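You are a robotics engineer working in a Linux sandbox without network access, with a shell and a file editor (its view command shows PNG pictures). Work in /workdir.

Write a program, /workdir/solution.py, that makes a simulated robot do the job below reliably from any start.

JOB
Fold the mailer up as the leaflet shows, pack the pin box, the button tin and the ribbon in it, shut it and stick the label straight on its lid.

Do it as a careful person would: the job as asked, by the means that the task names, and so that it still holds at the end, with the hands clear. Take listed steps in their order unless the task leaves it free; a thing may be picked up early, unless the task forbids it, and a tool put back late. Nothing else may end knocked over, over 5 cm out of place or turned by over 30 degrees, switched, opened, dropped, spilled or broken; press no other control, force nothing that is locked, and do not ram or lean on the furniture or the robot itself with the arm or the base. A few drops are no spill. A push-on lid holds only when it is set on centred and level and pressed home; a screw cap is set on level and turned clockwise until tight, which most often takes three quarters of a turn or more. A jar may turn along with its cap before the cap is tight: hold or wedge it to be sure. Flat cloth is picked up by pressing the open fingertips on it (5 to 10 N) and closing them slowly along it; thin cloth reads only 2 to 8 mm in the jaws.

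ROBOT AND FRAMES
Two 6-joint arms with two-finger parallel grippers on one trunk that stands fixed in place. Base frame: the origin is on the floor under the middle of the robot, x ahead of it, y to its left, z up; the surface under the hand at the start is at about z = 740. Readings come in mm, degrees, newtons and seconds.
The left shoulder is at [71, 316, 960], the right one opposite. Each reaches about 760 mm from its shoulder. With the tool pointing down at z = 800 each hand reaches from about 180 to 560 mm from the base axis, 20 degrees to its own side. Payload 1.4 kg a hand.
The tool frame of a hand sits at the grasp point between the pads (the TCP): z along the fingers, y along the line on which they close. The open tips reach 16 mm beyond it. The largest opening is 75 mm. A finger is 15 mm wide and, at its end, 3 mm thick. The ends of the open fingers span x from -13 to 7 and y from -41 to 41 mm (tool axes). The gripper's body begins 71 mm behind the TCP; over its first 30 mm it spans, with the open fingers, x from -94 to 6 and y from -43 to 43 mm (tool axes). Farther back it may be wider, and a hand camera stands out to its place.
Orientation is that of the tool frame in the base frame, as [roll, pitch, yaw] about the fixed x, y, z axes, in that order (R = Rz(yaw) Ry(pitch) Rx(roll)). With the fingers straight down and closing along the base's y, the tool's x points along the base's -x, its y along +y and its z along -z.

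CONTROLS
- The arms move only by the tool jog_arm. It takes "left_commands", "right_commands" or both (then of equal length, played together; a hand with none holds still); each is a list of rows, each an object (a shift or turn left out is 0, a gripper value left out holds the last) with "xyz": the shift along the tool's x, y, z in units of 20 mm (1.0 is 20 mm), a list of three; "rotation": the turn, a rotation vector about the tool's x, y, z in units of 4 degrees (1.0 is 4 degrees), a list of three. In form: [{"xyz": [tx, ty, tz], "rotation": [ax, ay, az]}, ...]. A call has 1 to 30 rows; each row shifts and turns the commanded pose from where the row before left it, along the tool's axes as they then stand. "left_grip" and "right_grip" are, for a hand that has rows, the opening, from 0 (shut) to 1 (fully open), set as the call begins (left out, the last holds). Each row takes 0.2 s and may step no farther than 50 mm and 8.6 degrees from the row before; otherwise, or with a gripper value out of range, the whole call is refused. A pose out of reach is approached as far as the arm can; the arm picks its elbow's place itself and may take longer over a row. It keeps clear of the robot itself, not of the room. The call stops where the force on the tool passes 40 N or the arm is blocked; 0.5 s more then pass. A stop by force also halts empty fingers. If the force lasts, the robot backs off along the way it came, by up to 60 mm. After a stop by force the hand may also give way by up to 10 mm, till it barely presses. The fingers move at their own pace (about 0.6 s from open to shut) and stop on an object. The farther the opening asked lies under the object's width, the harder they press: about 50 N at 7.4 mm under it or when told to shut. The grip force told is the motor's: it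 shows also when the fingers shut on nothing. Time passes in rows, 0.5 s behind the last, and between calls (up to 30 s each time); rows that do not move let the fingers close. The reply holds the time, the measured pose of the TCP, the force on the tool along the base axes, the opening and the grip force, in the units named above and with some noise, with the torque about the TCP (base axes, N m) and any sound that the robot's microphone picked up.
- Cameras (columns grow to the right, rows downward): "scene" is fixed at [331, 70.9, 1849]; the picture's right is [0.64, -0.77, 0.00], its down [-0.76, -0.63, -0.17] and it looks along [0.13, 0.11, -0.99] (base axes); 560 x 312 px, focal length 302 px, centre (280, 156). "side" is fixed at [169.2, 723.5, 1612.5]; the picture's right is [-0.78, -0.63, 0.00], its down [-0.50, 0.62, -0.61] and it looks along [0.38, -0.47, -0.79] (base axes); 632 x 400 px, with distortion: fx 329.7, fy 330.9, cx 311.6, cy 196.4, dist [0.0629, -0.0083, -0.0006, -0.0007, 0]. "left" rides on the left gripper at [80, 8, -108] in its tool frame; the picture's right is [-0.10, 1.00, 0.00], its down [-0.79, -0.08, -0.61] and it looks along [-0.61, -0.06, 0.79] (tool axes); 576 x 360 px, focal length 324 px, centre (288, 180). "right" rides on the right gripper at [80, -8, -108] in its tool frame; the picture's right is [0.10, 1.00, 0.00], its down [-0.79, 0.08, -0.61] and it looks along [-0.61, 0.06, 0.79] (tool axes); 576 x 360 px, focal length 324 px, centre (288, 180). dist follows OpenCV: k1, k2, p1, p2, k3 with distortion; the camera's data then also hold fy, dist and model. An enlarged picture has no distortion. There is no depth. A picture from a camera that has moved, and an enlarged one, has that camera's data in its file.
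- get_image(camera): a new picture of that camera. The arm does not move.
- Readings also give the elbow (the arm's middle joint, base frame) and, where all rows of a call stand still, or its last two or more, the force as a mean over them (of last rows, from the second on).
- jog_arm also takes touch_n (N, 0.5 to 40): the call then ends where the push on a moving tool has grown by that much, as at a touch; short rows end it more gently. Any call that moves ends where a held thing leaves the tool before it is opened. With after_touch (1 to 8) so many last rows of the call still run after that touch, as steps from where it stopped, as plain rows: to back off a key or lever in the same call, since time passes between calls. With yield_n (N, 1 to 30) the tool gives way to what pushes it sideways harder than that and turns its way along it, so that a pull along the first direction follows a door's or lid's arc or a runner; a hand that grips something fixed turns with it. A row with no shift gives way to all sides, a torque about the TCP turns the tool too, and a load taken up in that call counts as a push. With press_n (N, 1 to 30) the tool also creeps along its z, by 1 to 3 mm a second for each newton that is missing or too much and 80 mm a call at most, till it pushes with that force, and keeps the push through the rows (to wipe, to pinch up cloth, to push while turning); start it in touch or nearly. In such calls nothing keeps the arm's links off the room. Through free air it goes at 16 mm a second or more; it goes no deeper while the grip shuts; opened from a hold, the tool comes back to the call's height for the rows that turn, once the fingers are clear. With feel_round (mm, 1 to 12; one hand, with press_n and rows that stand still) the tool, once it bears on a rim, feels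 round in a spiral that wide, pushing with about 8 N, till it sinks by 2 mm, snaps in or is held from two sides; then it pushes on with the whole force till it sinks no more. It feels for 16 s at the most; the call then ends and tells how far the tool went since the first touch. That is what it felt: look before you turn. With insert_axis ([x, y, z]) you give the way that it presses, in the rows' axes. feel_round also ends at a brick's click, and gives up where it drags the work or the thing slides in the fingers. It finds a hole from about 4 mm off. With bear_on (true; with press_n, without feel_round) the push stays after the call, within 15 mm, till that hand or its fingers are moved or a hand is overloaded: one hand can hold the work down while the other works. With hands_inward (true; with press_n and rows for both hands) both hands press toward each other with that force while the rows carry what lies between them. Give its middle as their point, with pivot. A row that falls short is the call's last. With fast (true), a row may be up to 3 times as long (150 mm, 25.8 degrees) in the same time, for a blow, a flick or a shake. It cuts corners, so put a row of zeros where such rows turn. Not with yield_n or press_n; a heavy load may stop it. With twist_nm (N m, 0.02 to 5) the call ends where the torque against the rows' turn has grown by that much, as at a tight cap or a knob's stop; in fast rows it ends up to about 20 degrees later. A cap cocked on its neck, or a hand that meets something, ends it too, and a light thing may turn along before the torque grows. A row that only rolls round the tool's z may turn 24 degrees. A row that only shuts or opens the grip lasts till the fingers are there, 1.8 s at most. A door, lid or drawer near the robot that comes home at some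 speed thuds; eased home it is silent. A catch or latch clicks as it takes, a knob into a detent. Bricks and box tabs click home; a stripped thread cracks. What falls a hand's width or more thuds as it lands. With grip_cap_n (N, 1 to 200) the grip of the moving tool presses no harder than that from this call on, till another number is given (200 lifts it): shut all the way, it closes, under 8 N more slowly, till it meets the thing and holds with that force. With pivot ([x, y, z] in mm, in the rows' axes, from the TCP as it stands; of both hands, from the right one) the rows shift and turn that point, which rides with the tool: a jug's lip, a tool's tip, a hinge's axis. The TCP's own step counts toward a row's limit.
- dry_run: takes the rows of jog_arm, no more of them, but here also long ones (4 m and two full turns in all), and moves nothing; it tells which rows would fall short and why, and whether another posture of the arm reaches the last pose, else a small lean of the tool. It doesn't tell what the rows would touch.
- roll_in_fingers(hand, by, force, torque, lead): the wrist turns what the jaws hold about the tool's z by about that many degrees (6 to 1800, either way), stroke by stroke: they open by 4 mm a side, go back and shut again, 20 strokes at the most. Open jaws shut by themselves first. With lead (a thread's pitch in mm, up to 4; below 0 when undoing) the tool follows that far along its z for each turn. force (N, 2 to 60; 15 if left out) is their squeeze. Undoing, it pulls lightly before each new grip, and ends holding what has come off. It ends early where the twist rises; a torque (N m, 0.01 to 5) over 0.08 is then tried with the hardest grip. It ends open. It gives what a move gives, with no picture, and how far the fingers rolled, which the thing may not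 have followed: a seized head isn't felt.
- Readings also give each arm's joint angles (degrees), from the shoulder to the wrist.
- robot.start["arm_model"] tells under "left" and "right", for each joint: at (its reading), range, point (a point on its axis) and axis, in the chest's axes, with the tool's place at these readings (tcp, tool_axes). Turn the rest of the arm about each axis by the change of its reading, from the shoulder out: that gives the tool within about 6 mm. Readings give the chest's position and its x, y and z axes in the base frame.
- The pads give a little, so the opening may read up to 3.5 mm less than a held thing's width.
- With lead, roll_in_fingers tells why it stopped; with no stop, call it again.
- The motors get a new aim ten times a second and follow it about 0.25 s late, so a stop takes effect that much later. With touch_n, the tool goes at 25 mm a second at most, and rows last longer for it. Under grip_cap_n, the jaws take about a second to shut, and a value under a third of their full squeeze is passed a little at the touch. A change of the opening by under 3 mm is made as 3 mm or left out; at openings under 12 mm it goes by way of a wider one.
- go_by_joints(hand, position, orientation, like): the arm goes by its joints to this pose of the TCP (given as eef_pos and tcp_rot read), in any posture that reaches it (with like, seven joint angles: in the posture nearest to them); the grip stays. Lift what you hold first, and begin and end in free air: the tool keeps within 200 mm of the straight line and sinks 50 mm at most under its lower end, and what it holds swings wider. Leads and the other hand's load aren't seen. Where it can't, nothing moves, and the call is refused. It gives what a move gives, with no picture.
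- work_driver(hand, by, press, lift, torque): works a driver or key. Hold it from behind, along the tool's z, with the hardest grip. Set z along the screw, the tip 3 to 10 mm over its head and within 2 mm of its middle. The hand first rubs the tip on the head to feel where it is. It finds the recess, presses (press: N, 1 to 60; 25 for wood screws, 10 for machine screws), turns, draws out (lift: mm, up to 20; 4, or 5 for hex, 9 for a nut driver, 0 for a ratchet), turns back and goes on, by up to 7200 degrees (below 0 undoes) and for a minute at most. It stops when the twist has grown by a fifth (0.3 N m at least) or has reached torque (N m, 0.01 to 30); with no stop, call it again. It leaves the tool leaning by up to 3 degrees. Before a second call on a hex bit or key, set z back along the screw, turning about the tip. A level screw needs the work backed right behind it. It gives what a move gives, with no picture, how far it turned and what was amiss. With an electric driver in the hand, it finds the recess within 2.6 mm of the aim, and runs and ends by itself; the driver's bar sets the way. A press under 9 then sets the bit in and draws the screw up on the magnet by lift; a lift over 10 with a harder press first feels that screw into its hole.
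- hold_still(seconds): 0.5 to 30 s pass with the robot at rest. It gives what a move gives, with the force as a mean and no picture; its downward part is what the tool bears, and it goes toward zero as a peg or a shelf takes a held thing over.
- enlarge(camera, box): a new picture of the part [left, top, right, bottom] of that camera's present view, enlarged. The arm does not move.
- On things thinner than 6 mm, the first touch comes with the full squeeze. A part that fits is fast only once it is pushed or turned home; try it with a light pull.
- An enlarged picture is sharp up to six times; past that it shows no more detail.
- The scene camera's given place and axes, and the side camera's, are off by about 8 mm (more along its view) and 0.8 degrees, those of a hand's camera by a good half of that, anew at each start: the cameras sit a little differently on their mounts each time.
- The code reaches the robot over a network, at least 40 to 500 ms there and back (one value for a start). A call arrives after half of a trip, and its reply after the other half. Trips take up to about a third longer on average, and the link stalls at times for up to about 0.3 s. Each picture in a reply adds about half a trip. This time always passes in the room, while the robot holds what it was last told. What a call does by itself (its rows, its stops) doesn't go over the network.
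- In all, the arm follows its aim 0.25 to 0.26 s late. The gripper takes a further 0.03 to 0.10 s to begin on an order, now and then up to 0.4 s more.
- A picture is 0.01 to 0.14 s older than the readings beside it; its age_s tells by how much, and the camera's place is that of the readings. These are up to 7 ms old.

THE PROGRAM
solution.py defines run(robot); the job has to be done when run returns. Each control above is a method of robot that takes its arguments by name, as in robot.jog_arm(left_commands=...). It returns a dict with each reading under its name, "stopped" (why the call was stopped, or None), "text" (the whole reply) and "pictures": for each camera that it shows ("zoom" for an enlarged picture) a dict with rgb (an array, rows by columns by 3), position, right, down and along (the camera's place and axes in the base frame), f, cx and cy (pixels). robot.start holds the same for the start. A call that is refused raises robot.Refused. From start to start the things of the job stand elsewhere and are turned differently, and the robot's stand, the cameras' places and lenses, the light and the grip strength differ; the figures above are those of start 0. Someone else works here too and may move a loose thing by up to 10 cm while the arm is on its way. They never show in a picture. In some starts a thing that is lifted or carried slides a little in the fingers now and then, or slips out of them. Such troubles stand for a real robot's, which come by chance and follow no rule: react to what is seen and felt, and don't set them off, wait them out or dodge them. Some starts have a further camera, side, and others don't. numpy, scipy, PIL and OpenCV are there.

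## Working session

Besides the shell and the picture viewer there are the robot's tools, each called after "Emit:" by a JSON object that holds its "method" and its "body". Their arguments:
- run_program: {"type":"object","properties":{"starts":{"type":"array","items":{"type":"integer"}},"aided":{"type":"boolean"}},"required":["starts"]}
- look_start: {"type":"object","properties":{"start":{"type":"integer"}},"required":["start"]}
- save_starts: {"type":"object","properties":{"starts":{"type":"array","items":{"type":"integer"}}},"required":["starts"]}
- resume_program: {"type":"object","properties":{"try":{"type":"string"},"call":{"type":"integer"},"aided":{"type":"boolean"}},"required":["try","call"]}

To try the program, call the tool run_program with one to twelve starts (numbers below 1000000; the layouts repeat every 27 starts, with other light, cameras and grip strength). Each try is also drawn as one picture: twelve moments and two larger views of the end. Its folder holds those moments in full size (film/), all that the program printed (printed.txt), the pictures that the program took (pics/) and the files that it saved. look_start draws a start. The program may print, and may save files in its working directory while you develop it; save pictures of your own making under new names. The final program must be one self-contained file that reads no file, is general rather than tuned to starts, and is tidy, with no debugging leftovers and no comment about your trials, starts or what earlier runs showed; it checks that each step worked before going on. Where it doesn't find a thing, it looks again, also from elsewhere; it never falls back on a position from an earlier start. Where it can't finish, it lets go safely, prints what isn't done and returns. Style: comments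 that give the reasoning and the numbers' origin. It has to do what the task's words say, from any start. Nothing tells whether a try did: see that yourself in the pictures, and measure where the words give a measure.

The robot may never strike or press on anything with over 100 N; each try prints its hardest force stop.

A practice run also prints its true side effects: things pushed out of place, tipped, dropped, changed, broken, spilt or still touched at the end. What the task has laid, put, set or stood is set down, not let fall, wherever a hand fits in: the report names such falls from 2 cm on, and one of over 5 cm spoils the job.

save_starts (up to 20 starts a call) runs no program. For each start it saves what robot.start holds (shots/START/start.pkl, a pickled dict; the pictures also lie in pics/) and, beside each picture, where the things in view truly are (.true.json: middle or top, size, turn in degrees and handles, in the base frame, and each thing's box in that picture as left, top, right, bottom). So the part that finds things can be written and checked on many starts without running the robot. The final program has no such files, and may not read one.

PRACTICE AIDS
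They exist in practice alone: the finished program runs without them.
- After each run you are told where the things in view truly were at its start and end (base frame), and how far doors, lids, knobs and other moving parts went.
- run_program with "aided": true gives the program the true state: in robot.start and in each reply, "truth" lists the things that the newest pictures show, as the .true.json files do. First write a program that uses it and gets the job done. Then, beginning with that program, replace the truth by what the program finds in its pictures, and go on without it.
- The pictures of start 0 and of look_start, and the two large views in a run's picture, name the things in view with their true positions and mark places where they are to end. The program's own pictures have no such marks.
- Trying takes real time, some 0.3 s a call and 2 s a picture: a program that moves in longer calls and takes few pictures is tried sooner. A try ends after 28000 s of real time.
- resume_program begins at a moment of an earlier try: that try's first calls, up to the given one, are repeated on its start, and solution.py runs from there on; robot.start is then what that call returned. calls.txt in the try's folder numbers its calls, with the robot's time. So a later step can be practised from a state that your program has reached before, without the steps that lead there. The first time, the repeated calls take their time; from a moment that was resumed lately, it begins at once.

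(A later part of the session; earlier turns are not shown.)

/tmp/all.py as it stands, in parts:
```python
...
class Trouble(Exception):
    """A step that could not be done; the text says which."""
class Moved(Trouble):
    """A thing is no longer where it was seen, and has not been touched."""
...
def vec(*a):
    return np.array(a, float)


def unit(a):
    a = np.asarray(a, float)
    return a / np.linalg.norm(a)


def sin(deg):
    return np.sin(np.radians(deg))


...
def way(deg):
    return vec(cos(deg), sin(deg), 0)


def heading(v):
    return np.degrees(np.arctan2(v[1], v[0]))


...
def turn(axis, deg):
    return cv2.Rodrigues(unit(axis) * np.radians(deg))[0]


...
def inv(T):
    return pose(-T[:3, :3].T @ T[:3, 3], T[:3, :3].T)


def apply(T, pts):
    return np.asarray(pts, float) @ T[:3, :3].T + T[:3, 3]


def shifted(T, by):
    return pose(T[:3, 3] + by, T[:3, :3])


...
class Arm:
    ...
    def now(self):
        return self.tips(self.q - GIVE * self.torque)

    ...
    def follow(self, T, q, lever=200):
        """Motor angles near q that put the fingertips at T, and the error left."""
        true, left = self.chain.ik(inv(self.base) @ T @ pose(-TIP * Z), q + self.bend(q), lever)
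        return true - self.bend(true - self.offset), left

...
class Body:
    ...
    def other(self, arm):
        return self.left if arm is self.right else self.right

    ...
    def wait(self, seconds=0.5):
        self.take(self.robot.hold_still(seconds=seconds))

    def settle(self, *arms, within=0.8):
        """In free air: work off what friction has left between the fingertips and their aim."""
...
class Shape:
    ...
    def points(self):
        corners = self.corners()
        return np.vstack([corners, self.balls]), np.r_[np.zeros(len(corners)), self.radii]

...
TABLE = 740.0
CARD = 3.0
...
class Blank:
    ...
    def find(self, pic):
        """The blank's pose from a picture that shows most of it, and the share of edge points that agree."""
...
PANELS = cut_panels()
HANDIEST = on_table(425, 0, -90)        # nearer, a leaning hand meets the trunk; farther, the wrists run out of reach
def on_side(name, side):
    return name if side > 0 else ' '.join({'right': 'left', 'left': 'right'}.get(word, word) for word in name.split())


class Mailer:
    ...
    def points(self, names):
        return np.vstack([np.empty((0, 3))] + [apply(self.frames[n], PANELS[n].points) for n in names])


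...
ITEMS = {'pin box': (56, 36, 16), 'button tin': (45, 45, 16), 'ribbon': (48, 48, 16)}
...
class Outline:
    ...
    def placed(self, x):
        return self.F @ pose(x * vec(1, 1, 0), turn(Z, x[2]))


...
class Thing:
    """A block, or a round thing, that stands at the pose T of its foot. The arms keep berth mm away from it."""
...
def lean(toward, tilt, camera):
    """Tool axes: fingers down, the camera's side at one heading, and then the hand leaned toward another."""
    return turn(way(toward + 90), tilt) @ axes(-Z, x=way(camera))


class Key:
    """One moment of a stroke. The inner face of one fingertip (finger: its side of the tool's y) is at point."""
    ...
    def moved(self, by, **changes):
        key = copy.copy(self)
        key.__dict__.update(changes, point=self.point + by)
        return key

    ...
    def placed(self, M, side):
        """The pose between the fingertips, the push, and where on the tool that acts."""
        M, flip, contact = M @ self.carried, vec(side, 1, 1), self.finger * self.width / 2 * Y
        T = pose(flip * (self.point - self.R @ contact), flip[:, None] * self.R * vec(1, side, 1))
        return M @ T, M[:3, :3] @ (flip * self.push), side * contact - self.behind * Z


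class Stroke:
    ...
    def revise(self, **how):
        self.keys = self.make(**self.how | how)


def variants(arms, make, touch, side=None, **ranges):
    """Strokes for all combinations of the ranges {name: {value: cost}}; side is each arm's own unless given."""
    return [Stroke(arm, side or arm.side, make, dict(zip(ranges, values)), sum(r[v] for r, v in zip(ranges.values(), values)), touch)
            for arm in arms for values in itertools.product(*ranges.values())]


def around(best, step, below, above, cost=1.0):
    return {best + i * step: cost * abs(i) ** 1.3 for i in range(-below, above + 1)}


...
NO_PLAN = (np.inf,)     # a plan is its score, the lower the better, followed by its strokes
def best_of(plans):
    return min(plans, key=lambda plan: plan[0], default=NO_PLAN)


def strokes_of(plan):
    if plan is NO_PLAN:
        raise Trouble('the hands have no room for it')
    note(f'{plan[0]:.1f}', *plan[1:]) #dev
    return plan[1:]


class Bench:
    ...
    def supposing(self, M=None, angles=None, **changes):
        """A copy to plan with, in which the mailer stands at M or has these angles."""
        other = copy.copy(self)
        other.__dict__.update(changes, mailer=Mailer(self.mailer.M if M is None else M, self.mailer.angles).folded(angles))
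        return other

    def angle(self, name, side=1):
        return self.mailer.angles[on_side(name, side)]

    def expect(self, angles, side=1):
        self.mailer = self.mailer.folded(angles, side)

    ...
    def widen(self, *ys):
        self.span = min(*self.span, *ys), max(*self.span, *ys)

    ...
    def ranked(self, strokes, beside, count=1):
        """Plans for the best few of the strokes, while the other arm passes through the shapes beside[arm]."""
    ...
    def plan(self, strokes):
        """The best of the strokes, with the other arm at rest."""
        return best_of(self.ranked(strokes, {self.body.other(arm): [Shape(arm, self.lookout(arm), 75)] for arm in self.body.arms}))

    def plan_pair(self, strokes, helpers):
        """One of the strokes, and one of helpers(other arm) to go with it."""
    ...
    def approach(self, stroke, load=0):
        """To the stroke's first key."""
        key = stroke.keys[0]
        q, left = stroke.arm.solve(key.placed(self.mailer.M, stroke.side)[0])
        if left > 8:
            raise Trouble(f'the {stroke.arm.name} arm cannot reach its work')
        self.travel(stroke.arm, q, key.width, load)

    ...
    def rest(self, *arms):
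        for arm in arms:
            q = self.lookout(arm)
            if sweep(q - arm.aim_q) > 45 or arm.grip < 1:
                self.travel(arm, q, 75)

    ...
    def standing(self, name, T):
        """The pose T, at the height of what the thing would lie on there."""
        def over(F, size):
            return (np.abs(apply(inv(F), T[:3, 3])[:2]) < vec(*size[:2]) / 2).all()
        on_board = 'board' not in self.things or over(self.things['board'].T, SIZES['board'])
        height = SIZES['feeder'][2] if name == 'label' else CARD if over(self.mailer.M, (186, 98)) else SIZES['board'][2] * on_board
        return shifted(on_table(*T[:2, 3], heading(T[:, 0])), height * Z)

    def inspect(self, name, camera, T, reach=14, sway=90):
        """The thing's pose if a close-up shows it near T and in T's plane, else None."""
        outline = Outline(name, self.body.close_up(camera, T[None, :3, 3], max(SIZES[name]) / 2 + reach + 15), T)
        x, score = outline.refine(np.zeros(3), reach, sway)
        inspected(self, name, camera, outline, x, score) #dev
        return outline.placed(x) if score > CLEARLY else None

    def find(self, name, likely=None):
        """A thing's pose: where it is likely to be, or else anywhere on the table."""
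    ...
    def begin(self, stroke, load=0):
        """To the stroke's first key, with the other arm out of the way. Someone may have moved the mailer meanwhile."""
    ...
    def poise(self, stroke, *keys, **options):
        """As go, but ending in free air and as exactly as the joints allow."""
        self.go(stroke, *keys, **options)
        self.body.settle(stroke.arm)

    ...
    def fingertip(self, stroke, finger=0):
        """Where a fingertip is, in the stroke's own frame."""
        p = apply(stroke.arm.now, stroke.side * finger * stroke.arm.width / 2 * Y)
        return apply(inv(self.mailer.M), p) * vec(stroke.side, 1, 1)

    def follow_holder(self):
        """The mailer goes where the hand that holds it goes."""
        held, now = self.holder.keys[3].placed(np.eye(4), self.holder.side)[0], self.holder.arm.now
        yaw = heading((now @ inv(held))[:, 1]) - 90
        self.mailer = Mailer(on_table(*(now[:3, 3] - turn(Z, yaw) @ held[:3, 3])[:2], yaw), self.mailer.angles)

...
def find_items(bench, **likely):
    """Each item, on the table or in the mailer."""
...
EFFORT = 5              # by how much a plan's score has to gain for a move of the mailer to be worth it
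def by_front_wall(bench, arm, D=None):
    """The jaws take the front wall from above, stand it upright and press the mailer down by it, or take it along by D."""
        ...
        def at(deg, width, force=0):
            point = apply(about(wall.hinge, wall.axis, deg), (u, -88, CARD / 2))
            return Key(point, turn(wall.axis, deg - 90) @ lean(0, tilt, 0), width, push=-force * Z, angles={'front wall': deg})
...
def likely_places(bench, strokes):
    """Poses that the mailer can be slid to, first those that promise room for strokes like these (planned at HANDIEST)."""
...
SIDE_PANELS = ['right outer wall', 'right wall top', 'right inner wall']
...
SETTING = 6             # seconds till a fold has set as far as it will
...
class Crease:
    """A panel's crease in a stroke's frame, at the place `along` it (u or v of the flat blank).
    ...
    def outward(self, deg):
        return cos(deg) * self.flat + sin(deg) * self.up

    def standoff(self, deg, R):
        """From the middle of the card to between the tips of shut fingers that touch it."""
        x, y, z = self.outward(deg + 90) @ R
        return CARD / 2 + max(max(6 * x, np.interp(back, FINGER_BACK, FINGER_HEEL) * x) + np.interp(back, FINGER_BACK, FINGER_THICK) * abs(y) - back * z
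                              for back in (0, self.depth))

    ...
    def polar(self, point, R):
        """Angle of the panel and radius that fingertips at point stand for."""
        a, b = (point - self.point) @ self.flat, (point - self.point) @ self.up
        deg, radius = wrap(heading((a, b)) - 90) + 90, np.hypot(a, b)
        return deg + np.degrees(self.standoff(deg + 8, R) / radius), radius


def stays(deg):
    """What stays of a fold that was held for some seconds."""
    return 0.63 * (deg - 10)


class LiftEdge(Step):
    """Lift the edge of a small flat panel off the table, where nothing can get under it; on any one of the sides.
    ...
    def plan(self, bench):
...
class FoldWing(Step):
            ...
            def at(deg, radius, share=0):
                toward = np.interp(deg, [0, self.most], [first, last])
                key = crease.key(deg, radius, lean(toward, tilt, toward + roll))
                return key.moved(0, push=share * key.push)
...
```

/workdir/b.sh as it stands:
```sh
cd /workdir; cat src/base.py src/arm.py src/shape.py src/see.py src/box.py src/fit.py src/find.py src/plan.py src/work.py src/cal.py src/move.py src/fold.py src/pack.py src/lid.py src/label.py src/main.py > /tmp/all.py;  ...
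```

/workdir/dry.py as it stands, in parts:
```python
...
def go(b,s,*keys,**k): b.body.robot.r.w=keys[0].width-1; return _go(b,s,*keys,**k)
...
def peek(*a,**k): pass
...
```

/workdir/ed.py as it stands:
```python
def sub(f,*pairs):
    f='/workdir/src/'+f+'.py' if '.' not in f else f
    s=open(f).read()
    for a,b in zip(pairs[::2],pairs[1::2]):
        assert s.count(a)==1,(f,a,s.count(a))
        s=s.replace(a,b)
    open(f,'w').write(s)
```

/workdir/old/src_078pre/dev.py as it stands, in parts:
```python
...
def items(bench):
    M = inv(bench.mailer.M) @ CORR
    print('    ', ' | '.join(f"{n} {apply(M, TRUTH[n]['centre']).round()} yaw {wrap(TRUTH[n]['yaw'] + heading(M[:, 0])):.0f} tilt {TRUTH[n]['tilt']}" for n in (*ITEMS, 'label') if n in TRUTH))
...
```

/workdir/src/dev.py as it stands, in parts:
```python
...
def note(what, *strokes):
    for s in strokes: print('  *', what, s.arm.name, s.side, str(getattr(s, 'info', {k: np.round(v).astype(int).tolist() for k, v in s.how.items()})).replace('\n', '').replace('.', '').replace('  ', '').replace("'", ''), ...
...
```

```bash
cd /workdir && cp -r src old/src_083 && cat ed.py && cat > /tmp/e.py <<'E'
from ed import sub
sub('fold', "u=around(55, 10, 2, 1), slant=around(25, 10, 2, 1))", "u=around(55, 10, 2, 1), slant=around(25, 10, 2, 4, 0.3))",
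'''    MOST = 140
''', '''    MOST = 146
''',
'''        self.loose = [on_side(name, arm.side), self.wall]
''', '''        self.loose, self.outcome = [on_side(name, arm.side), self.wall], {on_side(name, arm.side): stays(self.MOST)}
        self.along = 59 * PANELS[self.wall].out[1]      # low down, where a push has little hold on the wall
''',
"crease = Crease(held.mailer, self.name, self.arm.side, -59 if front else 59)", "crease = Crease(held.mailer, self.name, self.arm.side, self.along)",
"lean_on=-np.interp(deg, [90, 125], [0, 0.4])) for deg in np.linspace(crease.rest, self.MOST, 7)]", "lean_on=-np.interp(deg, [90, 125], [0, 0.4 * front])) for deg in np.linspace(crease.rest, self.MOST - 8, 7)]",
"push=0.85 * key.push - 0.45 * np.linalg.norm(key.push) * Z)", "push=0.75 * key.push - 0.2 * np.linalg.norm(key.push) * Z)",
"toward=around(-5 if front else -20, 8, 2, 1), tilt=around(56, 6, 2, 0))", "toward=around(-17 if front else -41, 4, 3, 2, 0.3), tilt=around(50, 3, 4, 0, 0.5))",
'''            bench.go(stroke, *keys[2:9], mm=10)
            bench.body.wait(SETTING)
            peek(bench, f'{keys[8].point} {keys[8].push}', stroke) #dev
            bench.go(stroke, *keys[9:], mm=10)
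            bench.expect({self.name: 85}, stroke.side)
''', '''            bench.go(stroke, *keys[2:9], mm=10)
            Crease(bench.mailer, self.name, stroke.side, self.along).urge(bench, stroke, keys[8], self.MOST)
            bench.go(stroke, *keys[9:], mm=10)
            bench.expect(self.outcome)
''',
'''        return deg + np.degrees(self.standoff(deg + 8, R) / radius), radius
''', '''        return deg + np.degrees(self.standoff(deg + 8, R) / radius), radius

    def urge(self, bench, stroke, key, deg):
        """From this key, push harder in small steps till the fingertips have the panel at deg, and let it set."""
        for _ in range(7):
            bench.follow_holder()
            short = deg - self.polar(bench.fingertip(stroke), key.R)[0]
            if not 2 < short < 50:
                break
            key = key.moved(0, push=key.push + np.clip(short / 12, 0.25, 0.8) * self.outward(deg + 80))
            bench.go(stroke, key, key)
        bench.body.wait(SETTING)
        peek(bench, f'{_} est {deg - short:.0f}', stroke) #dev
''',
'''        self.needs = [LiftEdge(bench, SIDE_PANELS[2], -28, [arm.side])]
''', '''        self.needs, self.outcome = [LiftEdge(bench, SIDE_PANELS[2], -28, [arm.side])], {self.loose[0]: 50}
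''',
"tilt=around(55, 6, 2, 0), roll=around(-90, 30, 0, 2))\n        return bench.supposing(angles={'front wall': 90}).plan_pair(strokes, functools.partial(by_front_wall, bench))",
"tilt=around(55, 6, 2, 0), roll=around(-90, 30, 0, 2))\n        return bench.supposing(angles={'front wall': 90}).plan_pair(strokes, functools.partial(by_front_wall, bench, force=13))",
'''            bench.go(stroke, *keys[8:])
            bench.expect(keys[-1].angles, stroke.side)
''', '''            bench.go(stroke, *keys[8:])
            bench.expect(self.outcome)
''')
sub('lid', '''            crease = Crease(bench.mailer, self.NAME, stroke.side, 157, depth=10)
''', '',
'''        bench, keys, key = self.bench, stroke.keys, stroke.keys[9]
''', '''        bench, keys = self.bench, stroke.keys
''',
'''            for _ in range(9):
                bench.follow_holder()
                short = self.most - crease.polar(bench.fingertip(stroke), key.R)[0]
                peek(bench, f'est {self.most - short:.0f}', stroke) #dev
                if short < 2:
                    break
                key = key.moved(0, push=key.push + np.clip(short / 12, 0.25, 0.8) * crease.outward(self.most + 80))
                bench.go(stroke, key, key)
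            bench.body.wait(SETTING)
''', '''            Crease(bench.mailer, self.NAME, stroke.side, 157, depth=10).urge(bench, stroke, keys[9], self.most)
''',
'''    others = [{'lid': lid, 'tuck flap': 72} for lid in (0, 25, 50)]

    def done(self):
        return self.bench.angle('lid') > 86
''', '''    loose, others, flush = ['lid'], [{'lid': lid, 'tuck flap': 72} for lid in (0, 25, 50)], False

    def done(self):
        return self.flush and self.bench.angle('lid') > 84
''',
'''            for key in keys[-6:]:
                bench.go(stroke, key, mm=8)
                peek(bench, f'{key.point} {key.push}', stroke, key.finger) #dev
''', '''            for key in keys[-6:-2]:
                bench.go(stroke, key, mm=8)
            # A flap or wing that stood on the contents would leave the fingertip 9 mm higher.
            self.flush = bench.fingertip(stroke, key.finger)[2] < key.point[2] + 4.5
            peek(bench, f'{key.point} {key.push}', stroke, key.finger) #dev
            bench.go(stroke, *keys[-2:], mm=8)
''')
sub('label', "(down.moved(7 * Z), down, down.moved(0, push=-12 * Z), down, down.moved(7 * Z))", "(down.moved(9 * Z), down, down.moved(0, push=-12 * Z), down, down.moved(9 * Z))")
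sub('move', "def by_front_wall(bench, arm, D=None):", "def by_front_wall(bench, arm, D=None, force=9):",
"at(90, CARD, 9 if D is None else 1)]", "at(90, CARD, force)]",
"by_front_wall(bench, arm, D)])", "by_front_wall(bench, arm, D, 1)])",
'''                    bench.go(stroke, *stroke.keys[4:8], squeeze=CARD)
''', '''                    # Briskly: the back wall sinks by most of a degree for each second of sliding.
                    bench.go(stroke, *stroke.keys[5:8], squeeze=CARD, mm=40, deg=8)
''',
'''def make_room(bench, plan):
    """The strokes of plan(bench). The mailer is moved first if they would have much more room elsewhere."""
''', '''def make_room(bench, plan, later=lambda T: 0):
    """The strokes of plan(bench). The mailer is moved first if they would have much more room elsewhere.

    later(T) is what a place will cost the steps that follow."""
''',
'''        best = here[0] - EFFORT, None
        for n, T in zip(range(24), likely_places(bench, free[1:])):
            best = best_of([best, (plan(bench.supposing(T))[0], T)])
            if best[0] < free[0] + 1.5 + 0.7 * n:
                break
''', '''        best = np.inf, None
        for n, T in zip(range(40), likely_places(bench, free[1:])):
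            score = plan(bench.supposing(T))[0]
            if score < min(best[0], here[0] - EFFORT):
                best = best_of([best, (score + later(T), T, score)])
            if best[0] < free[0] + 1 + 0.5 * n:
                break
''', "if here[0] < best[0] + EFFORT:", "if here[0] < best[2] + EFFORT:",
'''    others = ()         # how several creases lie if it fails
''', '''    others = ()         # how several creases lie if it fails
    outcome = {}        # how they lie if it works
    following = ()      # steps that had better be done without moving the mailer again
''',
'''        self.do(*make_room(self.bench, self.plan))
''', '''        self.do(*make_room(self.bench, self.plan, self.later))

    def later(self, T):
        here, free = self.bench.supposing(T, self.outcome), self.bench.supposing(HANDIEST, self.outcome, things={})
        for i, step in enumerate(self.following):
            if not step.plan(here)[0] < step.plan(free)[0] + EFFORT - 1:
                return 0.8 * (len(self.following) - i)
            here, free = (bench.supposing(angles=step.outcome) for bench in (here, free))
        return 0
''')
sub('work', '''    def on_top(self, x, y):''', '''    def where(self, name):
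        """A thing's pose when it was last seen, or None."""
        return self.mailer.M @ self.packed[name].T if name in self.packed else self.things[name].T if name in self.things else None

    def note_item(self, name, T):
        """An item has been seen at T; None while it is in a hand."""
        self.things.pop(name, None)
        self.packed.pop(name, None)
        if T is not None and np.isclose(T[2, 3], TABLE + CARD):
            self.packed[name] = Thing(inv(self.mailer.M) @ T, ITEMS[name], 0)
        elif T is not None:
            self.things[name] = Thing(T, ITEMS[name], 6)
            self.widen(*T[1, 3] + (-100, 100))

    def on_top(self, x, y):''')
sub('cal', '''    known = {name: thing.T for name, thing in bench.things.items()} | {name: bench.mailer.M @ thing.T for name, thing in bench.packed.items()}
    for name, size in ITEMS.items():
        T = bench.find(name, (known | likely).get(name))
        bench.things.pop(name, None)
        bench.packed.pop(name, None)
        if np.isclose(T[2, 3], TABLE + CARD):
            bench.packed[name] = Thing(inv(bench.mailer.M) @ T, size, 3)
        else:
            bench.things[name] = Thing(T, size, 3)
            bench.widen(*T[1, 3] + (-100, 100))
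''', '''    for name in ITEMS:
        bench.note_item(name, bench.find(name, likely.get(name, bench.where(name))))
''', '''    for name, size in ITEMS.items():
        bench.things[name] = Thing(bench.standing(name, bench.things[name].T), size, 3)
''', '''    for name in ITEMS:
        bench.note_item(name, bench.standing(name, bench.where(name)))
''')
E
PYTHONPATH=. python3 /tmp/e.py; cat > src/pack.py <<'E'


# ---------------------------------------------------------------------------------------------- packing

# In a zigzag (u, v), which leaves room for the fingertips between them and 10 mm for the lid's wings at the ends.
SLOTS = {'pin box': (50, -1), 'button tin': (0, 19), 'ribbon': (-45, -4)}
GENTLE = 9              # N; several times what these things weigh, and far from denting them


def clasp(foot, toward, tilt, width, roll=0):
    """The jaws around a thing whose foot is at this place, their tips 2 mm above what it stands on."""
    point = (2 + 6 * sin(abs(tilt))) * Z + (2 - 6 * sin(tilt)) * way(toward)
    R = turn(way(toward), roll)
    return Key(foot + R @ point + width / 2 * sin(abs(roll)) * Z, R @ lean(toward, tilt, toward), width)


def tilt_inside(v):
    """Only a hand that leans over the front wall by about this much fits in between that wall and the lid."""
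    return 34.5 + 0.45 * v


def out_of_mailer(key):
    return 90 * unit(1.4 * Z - key.R[:, 2])


def put_keys(key, out):
    return [key.moved(out), key.moved(0.6 * out), key.moved(0.25 * out), key] + [key.moved(t * out, width=key.width + 6) for t in (0, 0.5, 1)]


class Pack(Step):
    """Takes an item into the mailer. If it cannot be gripped as that needs, it is first set down nearer by and turned."""
    tries = 6

    def __init__(self, bench, name):
        super().__init__(bench, 'pack the ' + name)
        self.name, self.size, self.likely, self.tidied = name, ITEMS[name], {}, 0
        self.round = self.size[0] == self.size[1]

    def done(self):
        """In the mailer, and neither where the wings and the flap come down nor in the way of the next item."""
        if self.name not in self.bench.packed:
            return False
        T = self.bench.packed[self.name].T
        half = vec(*self.size) / 2 if self.round else np.abs(T[:3, :3]) @ self.size / 2
        clear = abs(T[0, 3]) + half[0] < 74 and T[1, 3] - half[1] > -39
        in_place = (np.abs(T[:2, 3] - SLOTS[self.name]) < (8, 12)).all() or len(self.bench.packed) == len(ITEMS)
        return clear and in_place or self.tidied >= 2

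    def look(self):
        super().look()
        find_items(self.bench, **self.likely)
        self.likely = {}

    def picks(self, bench, arms, tilts, turns):
        def make(turned, tilt):
            T, inside = inv(bench.mailer.M) @ bench.where(self.name), self.name in bench.packed
            key = clasp(T[:3, 3], heading(T[:, 0]) + turned, tilt, self.size[turned % 180 == 0], inside * T[0, 3] / 4)
            opened, out = key.moved(0, width=min(75, key.width + (11 if inside else 24))), out_of_mailer(key) if inside else 45 * Z
            return [opened.moved(out), opened.moved(0.5 * out), opened, key, key.moved(out)]

        turns = range(0, 360, 15) if self.round else turns
        return variants(arms, make, [self.name, 'board'], side=1, turned=dict.fromkeys(turns, 0), tilt=tilts)

    def puts_in_mailer(self, arm):
        """Near a side wall the hand leans away from that too, as the fingers thicken upward; the thing then lands on its
        edge and settles by 5 mm. Where no place on the floor is left, it goes on top of the others."""
        def make(place, tilt, roll):
            roll += place[0] / 4
            key = clasp(vec(*place, CARD + self.size[2] * taken(place)), -90 - roll / 3, tilt_inside(place[1]) + tilt, self.size[1], roll)
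            return put_keys(key, out_of_mailer(key))

        def taken(place):
            return any(np.hypot(*thing.T[:2, 3] - place) < 22 for name, thing in self.bench.packed.items() if name != self.name)

        places = [(u + du, v + dv) for u, v in SLOTS.values() for du, dv in ((0, 0), (-3, 0), (3, 0), (0, -4), (0, 3))]
        places = {place: np.hypot(*vec(*place) - SLOTS[self.name]) ** 0.5 + 12 * taken(place) for place in places if abs(place[0]) + self.size[1] / 2 < 72}
        return variants([arm], make, [self.name], side=1, place=places, tilt=around(0, 3, 1, 1, 0.3), roll=around(0, 3, 1, 1))

    def puts_on_table(self, pick):
        """To a free place between the thing and the mailer, and turned so that it can be taken as packing needs it."""
        bench, M = self.bench, self.bench.mailer.M
        start = apply(inv(M), bench.where(self.name)[:3, 3]) * vec(1, 1, 0)
        taken = np.vstack([thing.points for other, thing in bench.things.items() if other != self.name] + [bench.mailer.points(PANELS)])
        spots = [t * start + (1 - t) * vec(np.sign(start[0]) * u, 0, 0) for t in (0.1, 0.3, 0.5) for u in (150, 200, 250, 320)]
        spots = {tuple(spot): 0 for spot in spots if np.linalg.norm((taken - apply(M, spot))[:, :2], axis=1).min() > 55}

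        def make(spot, toward):
            return put_keys(clasp(vec(*spot), toward, pick.how['tilt'], pick.keys[3].width), 40 * Z)

        towards = around(-90, 20, 4, 4) if pick.how['turned'] % 180 == 0 else {-140: 0, -40: 0, -160: 1, -20: 1}
        return variants([pick.arm], make, [self.name], side=1, spot=spots, toward=towards)

    def attempt(self):
        def direct(arm):
            return bench.plan(self.picks(bench, [arm], around(tilt_inside(SLOTS[self.name][1]), 5, 3, 3, 1.5), (0, 180)))

        bench = self.bench
        self.tidied += self.name in bench.packed
        if not bench.packed and not self.made:
            find_items(bench)
        # An arm that reaches far across the other's side has little strength and aim left.
        across = bench.where(self.name)[1, 3] / 60
        score, arm = best_of([(direct(arm)[0] + max(0, arm.side * across), arm) for arm in bench.body.arms])
        staged = NO_PLAN
        if score > 12:
            for first, pick in bench.ranked(self.picks(bench, bench.body.arms, around(18, 6, 6, 6, 0.3), (0, 90, 180, 270)), {}, 3):
                staged = best_of([staged] + [(12 + first + second, pick, put) for second, put in bench.ranked(self.puts_on_table(pick), {})])
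        if staged[0] < score:
            note('staged', *staged[1:]) #dev
            return self.do(*staged[1:])
        put, = make_room(bench, lambda supposed: supposed.plan(self.puts_in_mailer(arm)))
        self.do(*strokes_of(direct(arm)), put)

    def do(self, pick, put):
        bench, arm = self.bench, pick.arm
        bench.rest(bench.body.other(arm))
        bench.approach(pick)
        bench.body.settle(arm)
        T = bench.where(self.name)
        if self.name not in bench.packed:
            seen = bench.inspect(self.name, arm.name, T, 10, 12)
            if seen is None:
                raise Moved(f'the {self.name} was moved')
            # From so low the camera judges well what lies across its view, but not how far off it is.
            across = unit(arm.now[:3, 1] * vec(1, 1, 0))
            T = shifted(T, across * ((seen - T)[:3, 3] @ across))
            bench.note_item(self.name, T)
            pick.revise()
        _, near, around_it, shut, up = pick.keys
        bench.poise(pick, near)
        bench.go(pick, around_it, mm=8)
        bench.go(pick, *[shut] * 7, squeeze=75, grip_cap_n=GENTLE)
        if abs(arm.width - shut.width + 1) > 4:
            raise Trouble(f'the jaws missed the {self.name}')
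        bench.go(pick, up, squeeze=75)
        bench.note_item(self.name, None)
        self.likely = {self.name: put.keys[3].placed(bench.mailer.M, 1)[0] @ inv(shut.placed(bench.mailer.M, 1)[0]) @ T}
        planned = bench.mailer
        try:
            bench.begin(put, load=1)
        except Trouble:
            # Back to where it came from, rather than let it fall.
            pick.keys = [key.moved(0, carried=inv(bench.mailer.M) @ planned.M) for key in put_keys(shut, up.point - shut.point)]
            bench.approach(pick, load=1)
            self.set_down(pick)
            raise
        self.set_down(put)

    def set_down(self, put):
        bench, keys = self.bench, put.keys
        for key in keys[1:3]:
            if put.arm.width < 8:
                raise Trouble(f'the {self.name} slipped out of the jaws')
            bench.poise(put, key, squeeze=75)
        bench.go(put, *[keys[3].moved(-2 * Z, push=-1.5 * Z)] * 2, mm=6, squeeze=75)
        peek(bench, f'down {keys[3].point}', put) #dev
        bench.go(put, *[keys[4].moved(-2 * Z, push=-1.5 * Z)] * 3, *keys[5:])
E
sh b.sh && python3 dry.py 8 20 && grep -E "^==|\*|TROUBLE|here" /tmp/dry/8.txt | sed 's/ call.*//' | cut -c1-130 | sed -n '/fold in the right front/,$p'
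```

```text
def sub(f,*pairs):
    f='/workdir/src/'+f+'.py' if '.' not in f else f
    s=open(f).read()
    for a,b in zip(pairs[::2],pairs[1::2]):
        assert s.count(a)==1,(f,a,s.count(a))
        s=s.replace(a,b)
    open(f,'w').write(s)
8: 91s calls 511 sim 1145s moves 9 tries 26 troubles 0 staged 0 
20: 163s calls 563 sim 1250s moves 13 tries 27 troubles 0 staged 1 
== fold in the right front ear #0
  * 6.1 right 1 {toward: -29, tilt: 50} trunk:10 things:0 card:9
  * 6.1 left -1 {u: 45, tilt: 42} 
== fold in the right back ear #0
  here inf free 4.9 best 4.9 after 0
  * move [425.  40.] -90 x1.0 left -1 {u: 55, tilt: 34} 
  * 4.9 right 1 {toward: -37, tilt: 50} things:6 card:-0
  * 4.9 left -1 {u: 55, slant: 35} 
== fold in the left front ear #0
  * 2.8 left -1 {toward: -29, tilt: 50} card:9
  * 2.8 right 1 {u: 45, tilt: 42} 
== fold in the left back ear #0
  * 5.0 left -1 {toward: -37, tilt: 50} things:9 card:-0
  * 5.0 right 1 {u: 55, slant: 35} 
== raise the left side #0
  here 18.9 free 4.8 best 4.8 after 0
  * move [395.  40.] -75 x1.0 left -1 {u: 55, tilt: 34} 
  * 4.8 left -1 {toward: 0, tilt: 55, roll: -90} card:1
  * 4.8 right 1 {u: 45, tilt: 42} 
== raise the right side #0
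  here inf free 6.5 best 7.3 after 0
  * move [455. 120.] -75 x1.0 right 1 {u: 55, tilt: 34} 
  * 7.3 right 1 {toward: -15, tilt: 55, roll: -90} card:1
  * 7.3 left -1 {u: 55, tilt: 34} card:8
== roll the right inner wall over #0
  * 5.7 right 1 {pitch: 42, v: 15} card:3 touched:4
  * 5.7 left -1 {u: 55, tilt: 34} card:8
== roll the left inner wall over #0
  * 4.7 left -1 {pitch: 42, v: 15} card:3 touched:5
  * 4.7 right 1 {u: 45, tilt: 42} card:8
== pack the pin box #0
  * 2.8 left 1 {place: [50, -1], tilt: 0, roll: 0} card:3
  * 1.7 left 1 {turned: 0, tilt: 34} card:6
== pack the button tin #0
  * 3.0 left 1 {place: [0, 19], tilt: 0, roll: 0} things:3 card:5
  * 0.0 left 1 {turned: 45, tilt: 43} 
== pack the ribbon #0
  * 8.6 left 1 {place: [-45, -8], tilt: 0, roll: 0} things:-1 card:2
  * 0.0 left 1 {turned: 0, tilt: 33} 
== fold the right lid wing #0
  * 1.0 right 1 {first: -10, last: -25, tilt: 60, roll: 0} 
  * 1.0 left -1 {u: 55, slant: 25} 
== fold the left lid wing #0
  here inf free 0.0 best 0.3 after 0
  * move [425.  80.] -90 x1.0 left -1 {u: 55, tilt: 26} 
  * 0.3 left -1 {first: 0, last: -25, tilt: 60, roll: 0} 
  * 0.3 right 1 {u: 55, slant: 35} 
== fold the tuck flap #0
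  * 4.2 right 1 {u: 25, slant: 32, most: 116} reach:8
  * 4.2 left -1 {v: -20, toward: 0, tilt: 45} 
== shut the lid #0
  * 1.0 left -1 {u: 0, pitch: 38} 
  * 1.0 right 1 {v: -20, toward: 0, tilt: 45} 
== lay the label on the lid #0
  * 0.0 right 1 {dip: 30, camera: 1} 
  * 2.0 right 1 {dip: 35, camera: 1} 
  * 2.0 left -1 {toward: 20, tilt: 46, roll: -40} 
== stick the label down straight #0
  * 1.8 left -1 {toward: -90, tilt: 10, roll: 0} card:5
```

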